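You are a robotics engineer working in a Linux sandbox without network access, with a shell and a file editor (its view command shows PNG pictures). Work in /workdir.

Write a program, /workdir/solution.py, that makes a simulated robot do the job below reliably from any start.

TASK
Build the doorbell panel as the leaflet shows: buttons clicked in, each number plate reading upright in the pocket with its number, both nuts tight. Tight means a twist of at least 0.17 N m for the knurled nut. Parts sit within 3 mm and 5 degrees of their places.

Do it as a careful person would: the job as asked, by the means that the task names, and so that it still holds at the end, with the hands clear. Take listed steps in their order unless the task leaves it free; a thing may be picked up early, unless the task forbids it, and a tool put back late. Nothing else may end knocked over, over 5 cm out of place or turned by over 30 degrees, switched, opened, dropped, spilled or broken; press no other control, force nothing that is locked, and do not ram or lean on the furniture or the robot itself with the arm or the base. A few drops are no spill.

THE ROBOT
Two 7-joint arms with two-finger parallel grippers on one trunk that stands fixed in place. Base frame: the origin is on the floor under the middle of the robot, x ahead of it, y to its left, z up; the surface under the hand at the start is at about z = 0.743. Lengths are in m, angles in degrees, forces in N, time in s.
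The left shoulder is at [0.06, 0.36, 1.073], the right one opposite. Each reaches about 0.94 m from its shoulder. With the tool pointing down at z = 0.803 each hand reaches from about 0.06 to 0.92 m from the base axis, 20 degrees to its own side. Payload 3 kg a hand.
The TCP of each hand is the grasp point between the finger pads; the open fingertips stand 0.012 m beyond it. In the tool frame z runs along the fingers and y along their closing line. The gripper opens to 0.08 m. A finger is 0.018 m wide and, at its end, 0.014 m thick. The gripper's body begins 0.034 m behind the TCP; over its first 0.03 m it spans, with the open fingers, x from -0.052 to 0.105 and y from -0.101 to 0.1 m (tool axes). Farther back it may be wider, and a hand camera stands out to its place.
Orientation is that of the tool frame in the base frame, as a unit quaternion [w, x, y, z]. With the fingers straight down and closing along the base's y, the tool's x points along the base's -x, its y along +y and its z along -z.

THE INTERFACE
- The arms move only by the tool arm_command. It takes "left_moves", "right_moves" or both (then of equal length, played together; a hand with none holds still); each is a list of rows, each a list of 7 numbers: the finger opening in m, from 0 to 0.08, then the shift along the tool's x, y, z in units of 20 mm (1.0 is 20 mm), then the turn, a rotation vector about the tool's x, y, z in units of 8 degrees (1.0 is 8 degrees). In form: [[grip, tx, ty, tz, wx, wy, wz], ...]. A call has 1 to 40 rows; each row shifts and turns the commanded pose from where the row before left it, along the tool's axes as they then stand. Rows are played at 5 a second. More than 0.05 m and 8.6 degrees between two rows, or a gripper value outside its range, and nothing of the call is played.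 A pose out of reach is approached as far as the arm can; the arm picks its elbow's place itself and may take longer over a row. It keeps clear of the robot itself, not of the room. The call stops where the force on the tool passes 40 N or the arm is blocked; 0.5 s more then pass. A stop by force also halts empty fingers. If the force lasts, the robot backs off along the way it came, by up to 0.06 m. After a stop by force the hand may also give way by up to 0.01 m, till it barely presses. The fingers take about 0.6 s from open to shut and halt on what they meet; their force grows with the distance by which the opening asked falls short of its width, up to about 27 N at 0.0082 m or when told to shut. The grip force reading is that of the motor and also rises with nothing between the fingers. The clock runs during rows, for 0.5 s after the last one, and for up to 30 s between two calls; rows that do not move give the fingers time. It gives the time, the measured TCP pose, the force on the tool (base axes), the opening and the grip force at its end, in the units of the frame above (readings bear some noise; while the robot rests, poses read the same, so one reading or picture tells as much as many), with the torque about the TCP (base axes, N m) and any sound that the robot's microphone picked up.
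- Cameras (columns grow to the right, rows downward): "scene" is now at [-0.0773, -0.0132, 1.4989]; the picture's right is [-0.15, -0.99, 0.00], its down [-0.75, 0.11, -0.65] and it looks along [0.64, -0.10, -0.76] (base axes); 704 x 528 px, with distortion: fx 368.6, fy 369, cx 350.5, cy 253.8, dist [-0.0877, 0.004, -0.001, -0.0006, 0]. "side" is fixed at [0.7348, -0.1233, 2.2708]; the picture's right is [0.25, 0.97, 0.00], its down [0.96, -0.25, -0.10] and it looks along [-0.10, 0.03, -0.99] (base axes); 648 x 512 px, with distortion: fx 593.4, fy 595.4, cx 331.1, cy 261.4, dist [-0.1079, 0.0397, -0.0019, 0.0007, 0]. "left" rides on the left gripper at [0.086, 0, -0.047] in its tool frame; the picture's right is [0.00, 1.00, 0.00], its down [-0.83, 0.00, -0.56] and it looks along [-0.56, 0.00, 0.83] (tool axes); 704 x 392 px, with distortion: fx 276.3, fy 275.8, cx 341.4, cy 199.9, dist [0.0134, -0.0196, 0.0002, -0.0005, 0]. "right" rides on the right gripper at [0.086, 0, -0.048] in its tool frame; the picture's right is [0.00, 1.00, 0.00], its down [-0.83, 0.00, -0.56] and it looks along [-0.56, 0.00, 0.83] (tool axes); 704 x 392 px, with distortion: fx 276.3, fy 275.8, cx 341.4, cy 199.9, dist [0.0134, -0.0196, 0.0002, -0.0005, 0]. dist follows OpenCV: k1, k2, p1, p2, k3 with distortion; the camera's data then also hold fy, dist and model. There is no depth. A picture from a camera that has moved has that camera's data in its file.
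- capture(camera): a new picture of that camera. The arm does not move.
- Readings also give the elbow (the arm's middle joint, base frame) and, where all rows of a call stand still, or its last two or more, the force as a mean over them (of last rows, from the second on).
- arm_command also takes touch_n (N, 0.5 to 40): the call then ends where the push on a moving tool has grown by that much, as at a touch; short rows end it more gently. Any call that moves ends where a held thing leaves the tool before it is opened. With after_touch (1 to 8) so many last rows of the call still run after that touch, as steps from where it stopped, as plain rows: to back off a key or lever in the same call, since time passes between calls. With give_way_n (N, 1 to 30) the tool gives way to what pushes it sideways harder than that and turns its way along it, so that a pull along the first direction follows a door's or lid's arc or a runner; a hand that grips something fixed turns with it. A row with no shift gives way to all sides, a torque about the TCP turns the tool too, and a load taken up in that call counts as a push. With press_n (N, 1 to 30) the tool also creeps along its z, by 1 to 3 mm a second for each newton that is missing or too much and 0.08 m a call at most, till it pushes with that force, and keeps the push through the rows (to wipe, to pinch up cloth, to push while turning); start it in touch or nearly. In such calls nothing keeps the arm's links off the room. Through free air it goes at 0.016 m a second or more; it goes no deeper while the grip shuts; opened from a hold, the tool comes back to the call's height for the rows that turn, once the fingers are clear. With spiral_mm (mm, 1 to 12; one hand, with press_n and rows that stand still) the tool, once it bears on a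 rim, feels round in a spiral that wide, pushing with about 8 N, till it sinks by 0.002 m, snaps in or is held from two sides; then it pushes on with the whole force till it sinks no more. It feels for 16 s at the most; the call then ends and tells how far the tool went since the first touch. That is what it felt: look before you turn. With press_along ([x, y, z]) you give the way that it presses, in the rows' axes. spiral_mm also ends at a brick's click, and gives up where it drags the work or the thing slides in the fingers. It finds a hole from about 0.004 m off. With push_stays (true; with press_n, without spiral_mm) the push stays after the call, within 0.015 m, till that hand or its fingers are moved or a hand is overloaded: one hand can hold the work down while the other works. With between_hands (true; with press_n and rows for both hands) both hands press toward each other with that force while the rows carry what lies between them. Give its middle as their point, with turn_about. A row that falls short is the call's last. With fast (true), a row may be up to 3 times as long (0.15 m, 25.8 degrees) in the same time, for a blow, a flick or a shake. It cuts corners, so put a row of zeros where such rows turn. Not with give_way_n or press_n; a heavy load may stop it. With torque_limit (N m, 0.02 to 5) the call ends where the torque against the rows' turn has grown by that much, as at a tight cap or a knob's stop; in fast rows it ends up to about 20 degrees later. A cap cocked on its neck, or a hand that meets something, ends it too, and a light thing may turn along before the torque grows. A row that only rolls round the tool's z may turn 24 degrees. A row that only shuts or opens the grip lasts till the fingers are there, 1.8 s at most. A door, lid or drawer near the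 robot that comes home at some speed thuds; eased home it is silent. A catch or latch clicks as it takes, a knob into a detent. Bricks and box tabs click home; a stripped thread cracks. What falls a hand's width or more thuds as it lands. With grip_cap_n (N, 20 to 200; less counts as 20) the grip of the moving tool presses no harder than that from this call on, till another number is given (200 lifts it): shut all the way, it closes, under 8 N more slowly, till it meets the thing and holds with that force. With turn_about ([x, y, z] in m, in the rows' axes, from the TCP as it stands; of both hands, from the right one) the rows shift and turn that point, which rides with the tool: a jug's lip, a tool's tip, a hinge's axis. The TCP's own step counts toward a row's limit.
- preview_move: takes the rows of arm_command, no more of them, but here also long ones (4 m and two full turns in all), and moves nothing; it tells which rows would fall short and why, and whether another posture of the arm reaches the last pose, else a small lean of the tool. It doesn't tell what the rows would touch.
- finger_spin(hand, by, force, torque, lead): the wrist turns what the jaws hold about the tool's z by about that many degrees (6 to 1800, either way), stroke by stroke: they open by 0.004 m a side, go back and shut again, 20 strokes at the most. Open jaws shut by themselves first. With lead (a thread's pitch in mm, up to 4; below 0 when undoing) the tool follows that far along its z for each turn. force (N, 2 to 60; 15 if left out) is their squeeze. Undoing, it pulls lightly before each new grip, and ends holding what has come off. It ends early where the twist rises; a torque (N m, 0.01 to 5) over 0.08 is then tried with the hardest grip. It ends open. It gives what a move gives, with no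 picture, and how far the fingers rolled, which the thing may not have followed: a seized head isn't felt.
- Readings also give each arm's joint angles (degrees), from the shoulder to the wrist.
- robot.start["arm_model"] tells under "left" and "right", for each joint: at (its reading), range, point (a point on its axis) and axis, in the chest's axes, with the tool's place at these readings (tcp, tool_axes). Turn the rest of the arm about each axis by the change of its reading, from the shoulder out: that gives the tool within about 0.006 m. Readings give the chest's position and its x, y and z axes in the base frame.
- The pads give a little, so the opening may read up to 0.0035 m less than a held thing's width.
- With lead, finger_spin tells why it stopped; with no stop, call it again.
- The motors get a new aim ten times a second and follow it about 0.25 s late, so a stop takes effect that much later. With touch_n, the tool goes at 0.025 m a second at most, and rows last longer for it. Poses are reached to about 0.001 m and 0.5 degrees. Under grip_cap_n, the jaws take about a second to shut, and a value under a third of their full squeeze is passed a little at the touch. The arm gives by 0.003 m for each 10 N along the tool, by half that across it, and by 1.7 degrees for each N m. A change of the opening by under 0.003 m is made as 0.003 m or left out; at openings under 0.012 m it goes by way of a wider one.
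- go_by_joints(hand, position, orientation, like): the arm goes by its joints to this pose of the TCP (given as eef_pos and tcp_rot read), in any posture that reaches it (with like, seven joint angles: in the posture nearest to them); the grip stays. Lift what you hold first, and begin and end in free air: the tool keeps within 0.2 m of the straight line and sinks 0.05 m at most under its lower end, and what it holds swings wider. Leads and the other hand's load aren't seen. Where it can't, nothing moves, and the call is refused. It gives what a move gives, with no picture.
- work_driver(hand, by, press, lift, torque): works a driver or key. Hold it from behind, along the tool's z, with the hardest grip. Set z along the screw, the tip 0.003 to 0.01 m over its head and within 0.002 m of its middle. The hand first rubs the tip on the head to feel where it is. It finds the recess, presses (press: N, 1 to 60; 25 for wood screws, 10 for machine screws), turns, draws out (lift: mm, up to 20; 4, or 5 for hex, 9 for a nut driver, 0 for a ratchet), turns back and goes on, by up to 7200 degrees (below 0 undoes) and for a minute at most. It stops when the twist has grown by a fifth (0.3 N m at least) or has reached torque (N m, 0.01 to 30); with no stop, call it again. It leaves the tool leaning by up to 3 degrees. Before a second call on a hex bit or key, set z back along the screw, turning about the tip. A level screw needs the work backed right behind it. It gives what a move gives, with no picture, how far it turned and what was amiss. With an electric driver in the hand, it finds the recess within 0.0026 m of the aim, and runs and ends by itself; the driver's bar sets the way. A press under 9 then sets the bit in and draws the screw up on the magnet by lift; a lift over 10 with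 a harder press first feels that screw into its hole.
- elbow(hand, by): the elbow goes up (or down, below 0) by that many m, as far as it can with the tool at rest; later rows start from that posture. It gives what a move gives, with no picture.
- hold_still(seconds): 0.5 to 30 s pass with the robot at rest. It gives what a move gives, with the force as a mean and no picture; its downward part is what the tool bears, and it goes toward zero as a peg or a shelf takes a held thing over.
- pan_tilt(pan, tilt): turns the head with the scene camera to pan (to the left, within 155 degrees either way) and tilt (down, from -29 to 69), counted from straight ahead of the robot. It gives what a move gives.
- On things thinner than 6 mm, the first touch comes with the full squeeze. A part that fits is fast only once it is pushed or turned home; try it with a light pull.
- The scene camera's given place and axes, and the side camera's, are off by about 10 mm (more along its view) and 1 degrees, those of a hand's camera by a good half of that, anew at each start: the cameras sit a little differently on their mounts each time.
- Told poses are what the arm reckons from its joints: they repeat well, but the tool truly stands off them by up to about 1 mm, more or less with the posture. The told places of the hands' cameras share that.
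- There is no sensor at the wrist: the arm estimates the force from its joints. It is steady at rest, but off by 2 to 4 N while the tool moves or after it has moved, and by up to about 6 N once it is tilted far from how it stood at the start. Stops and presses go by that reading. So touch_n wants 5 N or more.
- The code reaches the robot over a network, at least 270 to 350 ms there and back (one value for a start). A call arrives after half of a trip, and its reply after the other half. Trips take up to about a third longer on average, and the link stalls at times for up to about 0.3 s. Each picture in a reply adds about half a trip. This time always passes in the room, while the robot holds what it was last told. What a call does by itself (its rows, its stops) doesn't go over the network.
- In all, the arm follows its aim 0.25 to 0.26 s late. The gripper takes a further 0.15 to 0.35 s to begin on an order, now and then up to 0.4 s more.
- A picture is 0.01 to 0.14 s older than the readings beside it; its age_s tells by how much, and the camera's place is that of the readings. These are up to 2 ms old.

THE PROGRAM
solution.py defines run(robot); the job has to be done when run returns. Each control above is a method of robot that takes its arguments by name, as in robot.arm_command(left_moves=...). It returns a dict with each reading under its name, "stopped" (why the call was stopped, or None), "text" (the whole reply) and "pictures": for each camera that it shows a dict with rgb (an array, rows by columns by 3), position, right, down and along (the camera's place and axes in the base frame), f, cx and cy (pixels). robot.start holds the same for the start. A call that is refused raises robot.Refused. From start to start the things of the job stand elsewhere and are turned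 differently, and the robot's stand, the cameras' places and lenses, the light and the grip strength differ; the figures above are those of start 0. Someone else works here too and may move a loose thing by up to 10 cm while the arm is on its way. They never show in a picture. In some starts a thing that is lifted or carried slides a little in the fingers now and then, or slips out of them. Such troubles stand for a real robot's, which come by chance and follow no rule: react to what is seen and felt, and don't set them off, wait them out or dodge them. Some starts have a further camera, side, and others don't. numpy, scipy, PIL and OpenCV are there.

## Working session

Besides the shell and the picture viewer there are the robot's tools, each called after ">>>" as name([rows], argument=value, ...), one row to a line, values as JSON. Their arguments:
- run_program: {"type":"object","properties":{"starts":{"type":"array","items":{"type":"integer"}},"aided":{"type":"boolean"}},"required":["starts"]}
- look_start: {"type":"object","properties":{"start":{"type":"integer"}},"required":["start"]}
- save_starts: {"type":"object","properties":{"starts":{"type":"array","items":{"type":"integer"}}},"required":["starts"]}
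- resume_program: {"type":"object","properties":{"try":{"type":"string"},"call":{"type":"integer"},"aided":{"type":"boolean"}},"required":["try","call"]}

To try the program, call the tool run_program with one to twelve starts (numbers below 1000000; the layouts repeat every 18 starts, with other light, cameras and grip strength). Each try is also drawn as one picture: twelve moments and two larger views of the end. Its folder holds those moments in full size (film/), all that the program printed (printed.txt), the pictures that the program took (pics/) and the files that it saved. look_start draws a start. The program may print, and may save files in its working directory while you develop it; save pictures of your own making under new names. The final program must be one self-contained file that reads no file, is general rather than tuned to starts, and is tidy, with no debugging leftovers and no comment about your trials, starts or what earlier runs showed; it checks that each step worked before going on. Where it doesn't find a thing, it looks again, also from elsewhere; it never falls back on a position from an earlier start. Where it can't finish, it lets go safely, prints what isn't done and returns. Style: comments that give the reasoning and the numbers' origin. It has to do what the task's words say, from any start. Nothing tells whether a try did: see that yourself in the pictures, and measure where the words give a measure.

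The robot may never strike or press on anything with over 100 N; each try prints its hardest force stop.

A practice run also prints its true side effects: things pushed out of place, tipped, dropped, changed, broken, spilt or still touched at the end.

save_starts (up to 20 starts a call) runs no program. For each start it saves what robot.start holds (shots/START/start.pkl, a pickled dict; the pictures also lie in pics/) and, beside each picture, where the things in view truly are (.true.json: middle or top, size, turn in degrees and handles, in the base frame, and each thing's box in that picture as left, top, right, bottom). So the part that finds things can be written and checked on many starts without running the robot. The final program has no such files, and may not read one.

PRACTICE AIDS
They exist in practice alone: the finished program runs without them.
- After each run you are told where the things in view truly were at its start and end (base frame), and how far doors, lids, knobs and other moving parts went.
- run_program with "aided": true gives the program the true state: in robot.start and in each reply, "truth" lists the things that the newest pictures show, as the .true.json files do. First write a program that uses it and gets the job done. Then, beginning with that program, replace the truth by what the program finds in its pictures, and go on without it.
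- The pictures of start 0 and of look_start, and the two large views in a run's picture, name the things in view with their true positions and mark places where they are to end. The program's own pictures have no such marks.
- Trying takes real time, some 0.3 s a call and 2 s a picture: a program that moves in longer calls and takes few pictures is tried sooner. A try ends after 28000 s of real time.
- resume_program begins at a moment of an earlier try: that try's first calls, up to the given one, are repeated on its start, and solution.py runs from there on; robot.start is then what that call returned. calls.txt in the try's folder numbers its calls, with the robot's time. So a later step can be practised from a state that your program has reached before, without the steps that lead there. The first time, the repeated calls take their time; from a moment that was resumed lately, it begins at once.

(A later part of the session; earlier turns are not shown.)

```bash
cd /workdir && cat src/10_geometry.py src/20_view.py
```

```text
"""Builds the doorbell panel in the leaflet's order: speaker, eight buttons, number
plates 1-4 and 5-8, face plate, two knurled nuts.

The back panel is fixed to the bench, so everything is planned in its frame: the origin
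is the middle of its top, x runs to the right as its digits read, y away from the
reader, z up. The panel also serves as the target on which each hand camera is
calibrated. Parts are found by fitting their edges to the hand cameras' pictures. A part
that can't go straight to its place (tipped over, or out of the placing arm's reach) is
first set down on the mat, as often as it takes to right it.

Lengths are in m, angles in degrees, forces in N, unless a name or comment says otherwise.
"""
import functools
import itertools

import cv2
import numpy as np
from scipy.optimize import least_squares
from scipy.spatial.transform import Rotation

MM = 0.001
X, Y, Z = np.eye(3)

# ---- The kit and the bench, measured by triangulation in calibrated hand pictures. ----
PANEL_HALF = np.array([140, 80]) * MM
ROWS = np.array([54, 18, -18, -54]) * MM
SOCKETS = np.array([[x * MM, y] for x in (-46, 47) for y in ROWS])
POCKETS = np.array([[x * MM, y] for x in (-8, 85) for y in ROWS])  # numbered 1 to 8
SPEAKER_WELL = np.array([-88, 36]) * MM
STUDS = np.array([[-118, -40], [126, 0]]) * MM
STUD_TOP = 20 * MM
FLOOR = -6 * MM  # of sockets, pockets and the well
MAT_Z, BENCH_Z = -30 * MM, -39 * MM
MAT = np.array([[-0.450, -0.215], [0.410, 0.125]])  # lower and upper corner
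TAPE = np.array([[-0.320, 0.125], [0.180, 0.165]])
BENCH = np.array([[-0.610, -0.245], [0.770, 0.515]])
# Centroid of each printed digit from the middle of its pocket.
DIGIT_OFFSETS = np.array([[-0.27, -0.62], [-0.04, -0.20], [0.38, -0.06], [0.33, -0.21],
                          [-0.18, 0.18], [-0.45, -0.13], [-0.11, 1.62], [-0.22, 0.04]]) * MM
DIGITS = np.c_[POCKETS + DIGIT_OFFSETS, np.full(8, -5.5 * MM)]
# The bench's height is told as about 0.743 m; this only seeds the search for the panel.
PANEL_HEIGHT_GUESS = 0.743 - BENCH_Z

# ---- The gripper, from the robot's description. ----
TIP = 12 * MM  # fingertips beyond the TCP
FINGER_HALF_WIDTH, FINGER_THICKNESS = 9 * MM, 14 * MM
OPEN = 80 * MM


class Trouble(Exception):
    """A step didn't work out; the caller looks again and retries."""


# ======================================================================================
# Poses: 4 x 4 matrices, singly or stacked
# ======================================================================================

def pose(place=(0, 0, 0), axes=np.eye(3)):
    place, axes = np.asarray(place, float), np.asarray(axes, float)
    result = np.zeros(np.broadcast_shapes(place.shape[:-1], axes.shape[:-2]) + (4, 4))
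    result[..., :3, :3], result[..., :3, 3], result[..., 3, 3] = axes, place, 1
    return result


def shift(x=0.0, y=0.0, z=0.0):
    return pose(np.stack(np.broadcast_arrays(x, y, z), -1))


def turn(axis, degrees):
    vector = np.radians(degrees)[..., None] * np.asarray(axis, float)
    matrix = Rotation.from_rotvec(vector.reshape(-1, 3)).as_matrix()
    return pose(axes=matrix.reshape(vector.shape + (3,)))


def inverse(frame):
    axes = np.swapaxes(frame[..., :3, :3], -1, -2)
    return pose(-(axes @ frame[..., :3, 3:])[..., 0], axes)


def rotated(frame, vectors):
    return np.asarray(vectors) @ np.swapaxes(frame[..., :3, :3], -1, -2)


def placed(frame, points):
    """Points (n x 3) given in the frame, in the frame's parent."""
    return rotated(frame, points) + frame[..., None, :3, 3]


def rotation_vector(frame):
    """In radians."""
    matrix = frame[..., :3, :3]
    return Rotation.from_matrix(matrix.reshape(-1, 3, 3)).as_rotvec().reshape(matrix.shape[:-1])


def difference(start, end):
    """Shift and rotation vector (radians), both in the parent's axes, from start to end."""
    return np.concatenate([end[..., :3, 3] - start[..., :3, 3],
                           rotation_vector(end @ inverse(start))], -1)


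def nudged(frame, step):
    """The frame shifted and turned about its own origin: the reverse of difference()."""
    spin = turn(step[..., 3:], np.degrees(1.0))
    return pose(frame[..., :3, 3] + step[..., :3], (spin @ frame)[..., :3, :3])


def length(vectors):
    return np.sqrt(np.einsum("...i,...i", vectors, vectors))


def unit(vectors):
    return vectors / (length(vectors)[..., None] + 1e-12)


def apart(a, b):
    """Distance and angle between two poses."""
    step = difference(a, b)
    return length(step[..., :3]), np.degrees(length(step[..., 3:]))


def angle_between(a, b):
    return np.degrees(np.arccos(np.clip(np.sum(unit(a) * unit(b), -1), -1, 1)))


def wrapped(degrees):
    return (degrees + 180) % 360 - 180


# Fingers straight down, closing along the panel's x, the camera on the reader's side.
DOWN = pose(axes=np.array([-Y, -X, -Z]).T)


def aim(place, yaw=0.0, pitch=0.0, roll=0.0):
    """A tool pose. Pitch turns about the closing line and raises the camera."""
    return pose(place) @ turn(Z, yaw) @ DOWN @ turn(Y, pitch) @ turn(X, roll)


def grid(*values):
    """Every combination of the values, as one flat array for each."""
    return [v.ravel() for v in np.meshgrid(*values, indexing="ij")]


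def inside(points, corners, margin=0.0):
    x, y = points[..., 0], points[..., 1]
    return ((x >= corners[0][0] - margin) & (x <= corners[1][0] + margin)
            & (y >= corners[0][1] - margin) & (y <= corners[1][1] + margin))


def box_distance(points, low, high):
    """Signed distance from a box that is aligned with the axes."""
    excess = np.maximum(np.asarray(low) - points, points - np.asarray(high))
    deepest = np.maximum(np.maximum(excess[..., 0], excess[..., 1]), excess[..., 2])
    return length(np.maximum(excess, 0)) + np.minimum(deepest, 0)


def box_corners(low, high):
    return np.array(list(itertools.product(*zip(low, high))))


# ======================================================================================
# Pictures
# ======================================================================================

def sample(image, pixels, interpolation=cv2.INTER_LINEAR):
    """The image's values at an array of pixel positions of any shape."""
    flat = pixels.reshape(-1, 2).astype(np.float32)
    count = len(flat)
    block = np.zeros((count // 1024 + 1, 1024, 2), np.float32)  # remap limits each side
    block.reshape(-1, 2)[:count] = flat
    values = cv2.remap(image, block, None, interpolation, borderMode=cv2.BORDER_CONSTANT)
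    return values.reshape(-1, *image.shape[2:])[:count].reshape(pixels.shape[:-1] + image.shape[2:])


def plane(low, high, step, z=0.0):
    """A level raster of points: rows run along y, columns along x."""
    x, y = np.meshgrid(np.arange(low[0], high[0] + step / 2, step),
                       np.arange(low[1], high[1] + step / 2, step))
    return np.stack([x, y, np.full_like(x, z)], -1)


def finger_blocks(gap):
    """Corners (tool frame) of each finger's pad and of the slanted stem behind it."""
    pad = [(0, TIP), (FINGER_THICKNESS, TIP), (0, -7 * MM), (FINGER_THICKNESS, -7 * MM)]
    stem = [(9 * MM, -5 * MM), (16 * MM, -5 * MM), (16 * MM, -24 * MM), (27 * MM, -24 * MM)]
    return [np.array([[x, side * (gap / 2 + y), z] for y, z in outline
                      for x in (-FINGER_HALF_WIDTH, FINGER_HALF_WIDTH)])
            for side in (-1, 1) for outline in (pad, stem)]


class View:
    """One picture and the camera that took it."""

    def __init__(self, picture):
        self.rgb = np.asarray(picture["rgb"], np.uint8)
        axes = np.array([picture["right"], picture["down"], picture["along"]]).T
        self.told = pose(picture["position"], Rotation.from_matrix(axes).as_matrix())
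        self.camera = self.told
        self.focal = np.array([picture["f"], picture.get("fy", picture["f"])])
        self.centre = np.array([picture["cx"], picture["cy"]]) - 0.5  # told from the corner
        self.distortion = np.array(picture.get("dist", np.zeros(5)), float)
        self.told_tool = self.tool = self.gap = self.cast = None  # known for a hand's picture
        self._usable = self._slopes = None

    @property
    def eye(self):
        return self.camera[:3, 3]

    def project(self, points):
        local = (points - self.eye) @ self.camera[:3, :3]
        depth = np.maximum(local[..., 2], 1e-4)
        x, y = local[..., 0] / depth, local[..., 1] / depth
        # The lens model folds back beyond the picture's corners, so it is frozen there.
        r2 = np.minimum(x * x + y * y, 2.6)
        k1, k2, p1, p2, k3 = self.distortion
        gain = 1 + r2 * (k1 + r2 * (k2 + r2 * k3)) + np.clip(2 * (p1 * y + p2 * x), -0.1, 0.1)
        return (np.stack([x * gain + p2 * r2, y * gain + p1 * r2], -1)
                * self.focal + self.centre)

    def rays(self, pixels):
        wanted = (pixels - self.centre) / self.focal
        flat = cv2.undistortPoints(wanted.reshape(-1, 1, 2), np.eye(3), self.distortion)
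        flat = flat.reshape(pixels.shape)
        return unit(rotated(self.camera, np.concatenate([flat, np.ones_like(flat[..., :1])], -1)))

    def on_level(self, rays, z):
        """Where the rays meet the level z."""
        return self.eye + rays * ((z - self.eye[2]) / np.minimum(rays[..., 2], -1e-3))[..., None]

    @property
    def usable(self):
        """Mask of the pixels that show neither the border nor the hand's own fingers."""
        if self._usable is None:
            self._usable = np.zeros(self.rgb.shape[:2], np.uint8)
            self._usable[3:-3, 3:-3] = 1
            if self.tool is not None:
                for block in finger_blocks(self.gap):
                    self.paint(self._usable, placed(self.tool, block), 0, margin=3)
        return self._usable

    def paint(self, mask, points, value, margin=0):
        """Fills the outline of a convex body in a mask."""
        pixels = np.clip(self.project(points), -3000, 3000)
        hull = cv2.convexHull(np.round(pixels).astype(np.int32))
        cv2.fillConvexPoly(mask, hull, value)
        if margin:
            cv2.polylines(mask, [hull], True, value, 2 * margin)

    def sees(self, points):
        return sample(self.usable, self.project(points), cv2.INTER_NEAREST) > 0

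    def colours(self, points):
        return sample(self.rgb, self.project(points)).astype(np.float32)

    def label_map(self):
        return label_pixels(self)

    def labels(self, points):
        return sample(self.label_map, self.project(points), cv2.INTER_NEAREST)

    def blank(self, points):
        """Takes a convex body out of the labels."""
        if self.sees(points).any():
            self.paint(self.label_map, points, 0, margin=2)

    @property
    def slopes(self):
        """Gradients of log colour across and down (times 10000), which don't depend on the light."""
        if self._slopes is None:
            logs = np.log(cv2.GaussianBlur(self.rgb.astype(np.float32), (0, 0), 0.8) + 20)
            self._slopes = [cv2.Sobel(logs, cv2.CV_32F, dx, 1 - dx, scale=1e4 / 8).astype(np.int16)
                            for dx in (1, 0)]
        return self._slopes

    def across(self, points, tangents):
        """Pixels of points on edges, and the unit normals of those edges in the picture."""
        pixels = self.project(points)
        along = unit(self.project(points + 0.2 * MM * tangents) - pixels)
        return pixels, np.stack([-along[..., 1], along[..., 0]], -1)

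    def contrast(self, pixels, normals):
        """The colour gradient along the normals, less what runs across them."""
        gx, gy = (sample(g, pixels) * np.float32(1e-4) for g in self.slopes)
        nx, ny = normals[..., :1].astype(np.float32), normals[..., 1:].astype(np.float32)
        return np.maximum(length(gx * nx + gy * ny) - length(gx * ny - gy * nx), 0)

    def snap(self, pixels, normals, reach):
        """Moves expected edge pixels along their normals onto the nearest strong edge.

        Returns the new pixels and their contrast.
        """
        steps = np.arange(-reach - 0.5, reach + 0.6, 0.5)
        line = pixels[:, None] + steps[:, None] * normals[:, None]
        strength = self.contrast(line, normals[:, None])
        peaks = (strength[:, 1:-1] >= strength[:, :-2]) & (strength[:, 1:-1] > strength[:, 2:])
        strength, steps = strength[:, 1:-1] * peaks, steps[1:-1]
        best = np.argmax(np.sqrt(strength) * np.exp(-(steps / reach) ** 2), 1)
        # The lens blurs in linear light: only there is the steepest point the true edge.
        near = steps[best][:, None] + np.arange(-2.0, 2.1, 0.25)
        line = pixels[:, None] + near[..., None] * normals[:, None]
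        light = sample(self.rgb.astype(np.float32), line, cv2.INTER_CUBIC) ** 2
        slope = length(light[:, 2:] - light[:, :-2])
        weight = np.maximum(slope - 0.7 * slope.max(1, keepdims=True), 0) + 1e-6
        offset = np.sum(weight * near[:, 1:-1], 1) / weight.sum(1)
        return pixels + offset[:, None] * normals, strength[np.arange(len(best)), best]


# ======================================================================================
# Finding the back panel, and calibrating a hand on it
# ======================================================================================

PANEL_RIM = 20 * MM  # of mat around the panel that is part of its template


def panel_template(step):
    """Brightness and greenness of the empty panel, seen from above."""
    points = plane(-PANEL_HALF - PANEL_RIM, PANEL_HALF + PANEL_RIM, step)
    on_mat = ~inside(points, [-PANEL_HALF, PANEL_HALF])
    bright = 0.45 * on_mat + 0.45 * (length(points[..., :2] - SPEAKER_WELL) < 23 * MM)
    for pocket, socket in zip(POCKETS, SOCKETS):
        for half, gain in (((23 * MM, 11 * MM), 0.4), ((4 * MM, 7 * MM), 0.45)):
            bright += gain * inside(points, [pocket - half, pocket + half])
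        bright += 0.5 * (length(points[..., :2] - socket) < 4 * MM)
    return cv2.GaussianBlur(np.dstack([bright, 0.45 * on_mat]).astype(np.float32), (0, 0), 1)


def match_panel(view, frame, reach, yaws, step):
    """Best match of the panel's template within reach of the frame's origin: score, pose."""
    template = panel_template(step)
    points = placed(frame, plane((-reach, -reach), (reach, reach), step))
    seen = view.sees(points)
    if not seen.any():
        return 0.0, frame
    logs = np.log(view.colours(points) + 10)
    green = np.clip(2 * logs[..., 1] - logs[..., 0] - logs[..., 2], 0, 0.6)
    picture = np.dstack([logs.mean(2), green])
    blank = np.median(picture[seen], 0)
    picture[~seen] = blank
    middle = (len(picture) - 1) / 2
    best = 0.0, frame
    for yaw in yaws:
        spin = cv2.getRotationMatrix2D((middle, middle), float(yaw), 1)
        level = cv2.warpAffine(picture, spin, picture.shape[:2], borderValue=blank.tolist())
        scores = cv2.matchTemplate(level, template, cv2.TM_CCOEFF_NORMED)
        # A blank area correlates with anything, so half the template's contrast is asked.
        power = cv2.matchTemplate(level, template, cv2.TM_CCOEFF)
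        scores[power < 0.4 * template.var((0, 1)).sum() * template[..., 0].size] = 0
        _, score, _, corner = cv2.minMaxLoc(scores)
        if score > best[0]:
            x, y = (np.array(corner) - middle) * step + PANEL_HALF + PANEL_RIM
            best = score, frame @ turn(Z, yaw) @ shift(x, y)
    return best


def find_digits(view, panel):
    """Numbers and pixels of the centroids of the pockets' digits that the view shows."""
    window = plane((-9 * MM, -10 * MM), (9 * MM, 10 * MM), 0.25 * MM)
    numbers, pixels = [], []
    for number, centre in enumerate(DIGITS):
        for _ in range(4):
            points = placed(panel, centre + window)
            grey = view.colours(points).min(2)
            dark, light = np.percentile(grey, [35, 97])
            ink = np.clip(2 * (grey - dark) / (light - dark + 1e-6) - 0.5, 0, 1) + 1e-9
            centre = centre + np.tensordot(ink, window, 2) / ink.sum()
        cut_off = max(ink[[0, -1]].max(), ink[:, [0, -1]].max()) > 0.3
        # The pocket's rim hides part of a digit that is seen too much aslant.
        sight = rotated(inverse(panel), view.eye - points[0, 0])
        steep = abs(sight[0]) < 2.5 * sight[2] and abs(sight[1]) < 0.75 * sight[2]
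        if light > 1.3 * dark and steep and not cut_off and view.sees(points).all():
            numbers.append(number)
            pixels.append(view.project(placed(panel, centre[None]))[0])
    return numbers, np.reshape(pixels, (-1, 2))


def find_outline(view, panel):
    """Points on the panel's top edges that stand against the mat: points, pixels, normals."""
    share = np.linspace(-0.9, 0.9, 8)
    outward = np.repeat([X, -X, Y, -Y], len(share), 0)
    tangents = np.cross(Z, outward)
    points = (outward + np.tile(share, 4)[:, None] * tangents) * [*PANEL_HALF, 0]
    there = placed(panel, points)
    pixels, normals = view.across(there, rotated(panel, tangents))
    pixels, contrast = view.snap(pixels, normals, 4)
    wall_hidden = np.sum((view.eye - there) * rotated(panel, outward), 1) < -10 * MM
    good = view.sees(there) & wall_hidden & (contrast > 0.04)
    return points[good], pixels[good], normals[good]
```

```bash
cd /workdir && cat src/22_colour.py src/25_calibration.py src/30_shapes.py src/32_fit.py
```

```text
# ======================================================================================
# Telling materials by colour
# ======================================================================================

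# A tint is (log red/green, log blue/green), counted from that of grey. It stays the same in
# light and shade. The figures are medians over hand pictures of each material.
MAT_TINT, WOOD_TINT, TAPE_TINT = np.array([[-0.18, -0.13], [0.17, -0.26], [-0.01, 0.04]])
WOOD_LIGHTER = 0.37  # than the mat, in log brightness
# For each colour: the direction of its tint, the spread of that, and the least strength.
# The strength parts green from the mat, orange from the wood, yellow from a blend of the two.
HUES = {"red": (-12, 15, 0.3), "orange": (-50, 17, 0.45), "yellow": (-86, 19, 0.28), "green": (-139, 18, 0.33),
        "teal": (-179, 18, 0.24), "blue": (124, 28, 0.2), "purple": (64, 18, 0.2), "pink": (20, 16, 0.18)}
LABELS = ["unseen", "ground", "mixed", "white", "grey", "black", *HUES]


def evidence(**weights):
    """How much each label speaks for a material (1) or against it (-1)."""
    weights = {"unseen": 0, "ground": -1, "mixed": 0.2, "white": 0, "grey": 0, "black": 0, **weights}
    return np.array([weights.get(label, -0.5) for label in LABELS], np.float32)


EVIDENCE = {**{colour: evidence(**{colour: 1}) for colour in HUES},
            "brass": evidence(yellow=1, orange=0.5, mixed=0.3, white=-0.3),
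            "white": evidence(white=1, grey=0.8, black=0.3, mixed=0.3),
            "black": evidence(black=1, grey=0.7, white=-0.3),
            "steel": evidence(white=1, grey=1, black=1, mixed=1, ground=-0.6),
            "mirror": evidence(white=1, grey=1, black=1, mixed=1, ground=-0.1),
            "hole": evidence(black=1, mixed=0.5, white=-0.5, ground=0),
            "window": evidence(ground=1, white=-1, grey=-0.5)}


def tints(rgb):
    logs = np.log(rgb + np.float32(8))
    return logs[..., ::2] - logs[..., 1:2]


def colour_cast(views):
    """The tint that a camera gives to grey, from the mat around the panel."""
    points = plane(-PANEL_HALF - 0.045, PANEL_HALF + 0.045, 5 * MM, MAT_Z)
    points = points[~inside(points, [-PANEL_HALF, PANEL_HALF], 0.02)]
    return np.median(np.concatenate([tints(view.colours(points[view.sees(points)])) for view in views]), 0) - MAT_TINT


def label_pixels(view):
    """For each pixel, its index into LABELS."""
    smooth = cv2.GaussianBlur(view.rgb.astype(np.float32), (0, 0), 0.7)
    tint, bright = tints(smooth) - np.float32(view.cast), np.log(smooth.max(2) + 8)
    strength, hue = length(tint), np.degrees(np.arctan2(tint[..., 1], tint[..., 0]))
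    size = bright.shape[::-1]

    def enlarged(coarse):
        return cv2.resize(coarse.astype(np.float32), size)

    rays = view.rays(plane((1.5, 1.5), np.array(size) - 2.5, 4)[..., :2])
    high, low = view.on_level(rays, MAT_Z), view.on_level(rays, BENCH_Z)
    mat = (enlarged(inside(high, MAT, 10 * MM)) > 0) & (length(tint - MAT_TINT) < 0.08)
    wood = (enlarged(inside(high, MAT, -3 * MM)) < 1) & (length(tint - WOOD_TINT) < 0.11)

    # Brightness counts against that of the mat in the same light; 4.85 is its usual level.
    level, weight = (cv2.GaussianBlur(each[::4, ::4].astype(np.float32), (0, 0), 10)
                     for each in (bright * (mat | wood) - WOOD_LIGHTER * wood, mat | wood))
    bright -= enlarged((level + 4.85e-3) / (weight + 1e-3))
    tape = (enlarged(inside(low, TAPE, 4 * MM)) > 0) & (length(tint - TAPE_TINT) < 0.06) & (bright < 0.4)

    labels = np.full(bright.shape, LABELS.index("mixed"), np.uint8)
    for name, least in (("black", -9), ("grey", -0.1), ("white", 0.25)):
        labels[(strength < 0.13) & (bright > least)] = LABELS.index(name)
    for name, (direction, spread, least) in HUES.items():
        labels[(strength > least) & (np.abs(wrapped(hue - direction)) < spread)] = LABELS.index(name)
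    panel = np.any([inside(view.on_level(rays, z), [-PANEL_HALF, PANEL_HALF], MM) for z in (0, MAT_Z / 2, MAT_Z)], 0)
    printed = inside(view.on_level(rays, FLOOR), [POCKETS[3] - (0.025, 0.012), POCKETS[4] + (0.025, 0.012)])
    printed |= length(view.on_level(rays, FLOOR)[..., :2] - SPEAKER_WELL) < 0.025
    panel = (enlarged(panel) > 0) & (strength < 0.18) & ((bright < 0.25) | (enlarged(printed) > 0))
    labels[mat | wood | tape | panel] = LABELS.index("ground")
    return labels * view.usable * (enlarged(inside(low, BENCH, -6 * MM)) > 0.5)
class Sighting:
    """The marks of the panel that one hand picture shows."""

    def __init__(self, view, panel):
        self.view = view
        self.numbers, self.digits = find_digits(view, panel)
        self.rim, self.rim_pixels, self.rim_normals = find_outline(view, panel)

    def misses(self):
        """In pixels, for the camera as the view now has it."""
        digits = self.view.project(DIGITS[self.numbers]) - self.digits
        rim = np.sum((self.view.project(self.rim) - self.rim_pixels) * self.rim_normals, 1)
        return np.r_[digits.ravel(), 0.5 * rim]


class Calibration:
    """Where the panel stands as one arm reckons, and how its camera sits on the mount."""

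    # What each value may be off by: the panel's place and turn (it lies level), and the
    # camera's place and turn (after the robot's description).
    SPREAD = np.r_[[0.05] * 3, np.radians([0.05, 0.05, 10]), [5 * MM, 5 * MM, 10 * MM], np.radians([0.7] * 3)]
    PIXEL_NOISE = 0.4

    def __init__(self, panel):
        self.seed = self.panel = panel
        self.values = np.zeros(len(self.SPREAD))
        self.sightings = []
        self.cast = np.zeros(2)

    def apply(self, view):
        view.camera = inverse(self.panel) @ view.told @ nudged(np.eye(4), self.values[6:])
        view.tool, view.cast = inverse(self.panel) @ view.told_tool, self.cast

    def misses(self, scaled):
        self.values = scaled * self.SPREAD
        self.panel = nudged(self.seed, self.values[:6])
        for sighting in self.sightings:
            self.apply(sighting.view)
        return np.concatenate([scaled] + [each.misses() / self.PIXEL_NOISE for each in self.sightings])

    def solve(self):
        self.misses(least_squares(self.misses, self.values / self.SPREAD, loss="soft_l1").x)

    def add(self, view):
        """Takes in one more picture; tells whether it shows the panel."""
        reach, yaws = (0.2, [0]) if self.sightings else (0.25, np.arange(-9, 9.1, 1.5))
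        panel = match_panel(view, np.eye(4), reach, yaws, 2 * MM)[1]
        earlier = self.sightings
        # The second pass finds the marks anew, from where the first one expects them.
        for guess in (panel, np.eye(4)):
            sighting = Sighting(view, guess)
            self.sightings = earlier + [sighting]
            self.solve()
        if len(sighting.numbers) >= 4 and np.median(np.abs(sighting.misses())) < 1:
            self.cast = colour_cast([each.view for each in self.sightings])
            return True
        self.sightings = earlier
        self.solve()
        return False


# ======================================================================================
# The parts' shapes
# ======================================================================================

class Prism:
    """An upright cylinder (radius) or box (two half widths) of a part. Sizes are in mm.

    One without height is a mark on a face. Trust is less for rounded or mirroring edges,
    which don't show quite where they are.
    """

    def __init__(self, half, bottom, top, material, centre=(0, 0), trust=1.0, facing=1):
        self.half, self.centre = np.atleast_1d(half) * MM, np.array([*centre, 0]) * MM
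        self.bottom, self.top = bottom * MM, top * MM
        self.material, self.trust, self.facing = material, trust, facing
        self.round, self.flat = len(self.half) == 1, bottom == top

    def distance(self, points):
        across = (points - self.centre)[..., :2]
        across = length(across)[..., None] if self.round else np.abs(across)
        along = np.maximum(self.bottom - points[..., 2:], points[..., 2:] - self.top)
        excess = np.concatenate([across - self.half, along], -1)
        deepest = np.maximum(np.maximum(excess[..., 0], excess[..., 1]), excess[..., -1])
        return length(np.maximum(excess, 0)) + np.minimum(deepest, 0)

    def corners(self, sides):
        if self.round:
            return self.centre + self.half * turn(Z, np.arange(sides) * 360 / sides)[:, :3, 0]
        return self.centre + np.array([[1, -1, 0], [1, 1, 0], [-1, 1, 0], [-1, -1, 0]]) * [*self.half, 0]

    def edges(self, spacing):
        """Rows of: point, tangent, the normals of the two faces, sharpness, trust."""
        rows = []

        def line(a, b, one, other, sharp):
            count = max(1, round(length(b - a) / spacing))
            for share in (np.arange(count) + 0.5) / count:
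                rows.append([*(a + share * (b - a)), *unit(b - a), *one, *other, sharp, self.trust])

        sides = max(16, round(6.3 * self.half[0] / spacing))
        ring = self.corners(sides)
        if self.round:  # the middles of the polygon's sides are to lie on the circle
            ring = self.centre + (ring - self.centre) / np.cos(np.pi / sides)
        ends = [(self.top, self.facing)] if self.flat else [(self.top, 1), (self.bottom, -1)]
        for (a, b), (z, up) in itertools.product(zip(ring, np.roll(ring, -1, 0)), ends):
            line(a + z * Z, b + z * Z, up * Z, up * Z if self.flat else unit(np.cross(b - a, Z)), True)
        if not self.flat:
            ring = self.corners(48)
            normals = unit(np.cross(ring - np.roll(ring, 1, 0), Z))
            for corner, one, other in zip(ring, normals, np.roll(normals, -1, 0)):
                line(corner + self.bottom * Z, corner + self.top * Z, one, other, not self.round)
        return np.array(rows)


class Shape:
    """A kind of part. Its origin is the middle of its outline and height, z points up.

    Sizes are in mm. The sides are the ways to grip it, as the heading of the closing line
    and the width there; the first one suits its seat. The fingertips go past the handle by depth.
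    """

    def __init__(self, name, height, prisms, spacing, rests, sides, depth, self_righting=30, handle=(0, 0, 0)):
        self.name, self.height, self.prisms = name, height * MM, prisms
        self.sides, self.depth, self.handle = sides, depth * MM, np.array(handle) * MM
        self.self_righting = self_righting  # it falls back onto its foot from this tilt
        self.solids = [prism for prism in prisms if not prism.flat]
        self.round = all(prism.round for prism in prisms)
        self.rests = np.array(rests)  # the ways in which it can lie on a level top
        self.edges = np.concatenate([prism.edges(spacing * MM) for prism in prisms])
        self.hull = np.concatenate([solid.corners(16) + z * Z for solid in self.solids
                                    for z in (solid.bottom, solid.top)])
        self.radius = length(self.hull).max()
        self.skin, self.normals, self.materials = self.cover(1.6 * spacing * MM)
        self.evidence = np.array([EVIDENCE[material] for material in self.materials])
        self.wobble = np.degrees(2.5 * MM / self.radius)  # what a fit of its tilt may be off by
        self._shown = {}

    def distance(self, points):
        return np.min([solid.distance(points) for solid in self.solids], 0)

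    def cover(self, spacing):
        """Evenly spread points on the surface, their normals and their materials."""
        ticks = np.arange(-self.radius, self.radius, spacing)
        # A skew lattice meets all faces alike.
        points = rotated(turn(unit(np.array([1, 2, 3])), 50), np.stack(grid(ticks, ticks, ticks), 1))
        points = points[np.abs(self.distance(points)) < spacing / 2]
        normals = unit(np.stack([self.distance(points + 1e-5 * axis) - self.distance(points)
                                 for axis in (X, Y, Z)], 1))
        points = points - self.distance(points)[:, None] * normals
        materials = np.full(len(points), self.prisms[0].material, object)
        for prism in self.prisms:
            # A mark may stand a little proud of the face that bears it.
            onto = points * [1, 1, 0] + prism.top * Z if prism.flat else points
            bears = (prism.distance(onto) < 0.01 * MM) & (length(onto - points) < 2 * MM)
            points[bears], materials[bears] = onto[bears], prism.material
        if self.name == "nut":  # its flat faces are polished
            materials[(materials == "steel") & (np.abs(normals[:, 2]) > 0.7)] = "mirror"
        return points, normals, materials

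    def unhidden(self, points, eye):
        """Which of the points on the part the part itself doesn't hide from the eye."""
        way = np.geomspace(0.7 * MM, 50 * MM, 14)[:, None, None] * unit(eye - points)
        return self.distance(points + way).min(0) > -0.05 * MM

    def visible_edges(self, eye):
        """Points, tangents and trust of the edges that show from the eye (part's frame)."""
        sight = unit(eye - self.edges[:, :3])
        one, other = (np.sum(sight * self.edges[:, i:i + 3], 1) > 0 for i in (6, 9))
        edges = self.edges[np.where(self.edges[:, 12] > 0, one | other, one ^ other)]
        edges = edges[self.unhidden(edges[:, :3], eye)]
        return edges[:, :3], edges[:, 3:6], edges[:, 13]

    def shown(self, eyes):
        """For each eye (part's frame), the area with which each point of the skin shows."""
        sights = unit(eyes)
        cells, which = np.unique(np.round(4 * sights), axis=0, return_inverse=True)
        for cell in map(tuple, cells):
            if cell not in self._shown:
                far = 0.15 * unit(np.array(cell))
                self._shown[cell] = self.unhidden(self.skin + 0.7 * MM * self.normals, far)
        table = np.array([self._shown[cell] for cell in map(tuple, cells)])
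        return np.maximum(sights @ self.normals.T, 0) * table[which.ravel()] * (4 / len(self.skin))


def tipped(*degrees):
    return [turn(X, angle) for angle in degrees]


SPEAKER = Shape("speaker", 16, [Prism(23, -7.5, 7.5, "black")], 4, tipped(0, 90), [(0, 46)], 0.5, 45)
BUTTON = Shape("button", 19, [Prism(8, -9.2, 6.7, "brass"), Prism(5.65, 8.3, 8.3, "white")],
               1.7, tipped(0, 90, 180), [(0, 16)], 1, 34)
NUT = Shape("nut", 16, [Prism(12.3, -3, 8, "steel"), Prism(7, -8, -3, "steel", trust=0.5),
                        Prism(3.35, 8, 8, "hole"), Prism(3.35, -8, -8, "hole", facing=-1)], 
            1.8, tipped(0, 43, 90, 180), [(0, 24.6)], 0, 30)
PLATE_COLOURS = ["red", "orange", "yellow", "green", "teal", "blue", "purple", "pink"]  # 1 to 8
PLATES = [Shape(f"plate {number}", 16,
                [Prism((23.7, 10.7), -8, -3.9, colour, trust=0.4), Prism((21.7, 8.7), -3.9, 7.7, colour, trust=0.6),
                 Prism((16, 6), 8.2, 8.2, "white")], 
                2.5, tipped(0, 100, 180) + [turn(Y, 100)], [(90, 18.5), (0, 46)], 0.5, 45)
          for number, colour in enumerate(PLATE_COLOURS, 1)]
BAR_X = 26 * MM
FACE_PLATE = Shape("face plate", 24,
                   [Prism(PANEL_HALF / MM, -12, -9.7, "steel"), Prism((6, 60), -9.7, 11, "white", (BAR_X / MM, 0), 0.2),
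                    Prism(27, -9.7, 3, "steel", SPEAKER_WELL / MM, 0.2)]
                   + [Prism(half, -9.7, -9.7, "window", centre / MM) for half, centres in
                      (((23.25, 10.3), POCKETS), (9.4, SOCKETS), (4.2, STUDS)) for centre in centres],
                   7, tipped(0), [(0, 14)], 1, handle=(BAR_X / MM, 0, 3))
def edge_matches(shape, frame, view, reach):
    """The part's visible edge points, the pixels they snap to, their normals and weights."""
    points, tangents, trust = shape.visible_edges(placed(inverse(frame), view.eye[None])[0])
    seen = view.sees(placed(frame, points))
    pixels, normals = view.across(placed(frame, points[seen]), rotated(frame, tangents[seen]))
    pixels, contrast = view.snap(pixels, normals, reach)
    return points[seen], pixels, normals, trust[seen] * np.clip(contrast / 0.08 - 0.15, 0, 1)


def refine(shape, frame, views, spread, reaches=(4, 2.5, 1.5, 1.5)):
    """Moves the part's edges onto the pictures' edges.

    The spread says how far it may shift (m) and turn (degrees) along each of the views' axes.
    """
    spread = np.r_[spread[:3], np.radians(spread[3:])]
    scaled = np.zeros(6)
    for reach in reaches:
        current = nudged(frame, scaled * spread)
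        probes = nudged(current, 1e-5 * np.eye(6))
        misses, slopes, weights = [], [], []
        for view in views:
            points, pixels, normals, weight = edge_matches(shape, current, view, reach)
            miss = np.sum((view.project(placed(current, points)) - pixels) * normals, -1)
            probed = np.sum((view.project(placed(probes, points)) - pixels) * normals, -1)
            misses.append(miss)
            slopes.append((probed - miss).T / 1e-5 * spread)
            weights.append(weight)
        misses, slopes, weights = (np.concatenate(each) for each in (misses, slopes, weights))
        step = np.zeros(6)
        for tolerance in (reach, reach / 2, reach / 3, reach / 3):  # stray edges count ever less
            weighted = slopes.T * (weights / (1 + ((misses + slopes @ step) / tolerance) ** 2))
            step = -np.linalg.solve(weighted @ slopes + np.eye(6), weighted @ misses + scaled)
        scaled += step
    return nudged(frame, scaled * spread)
```

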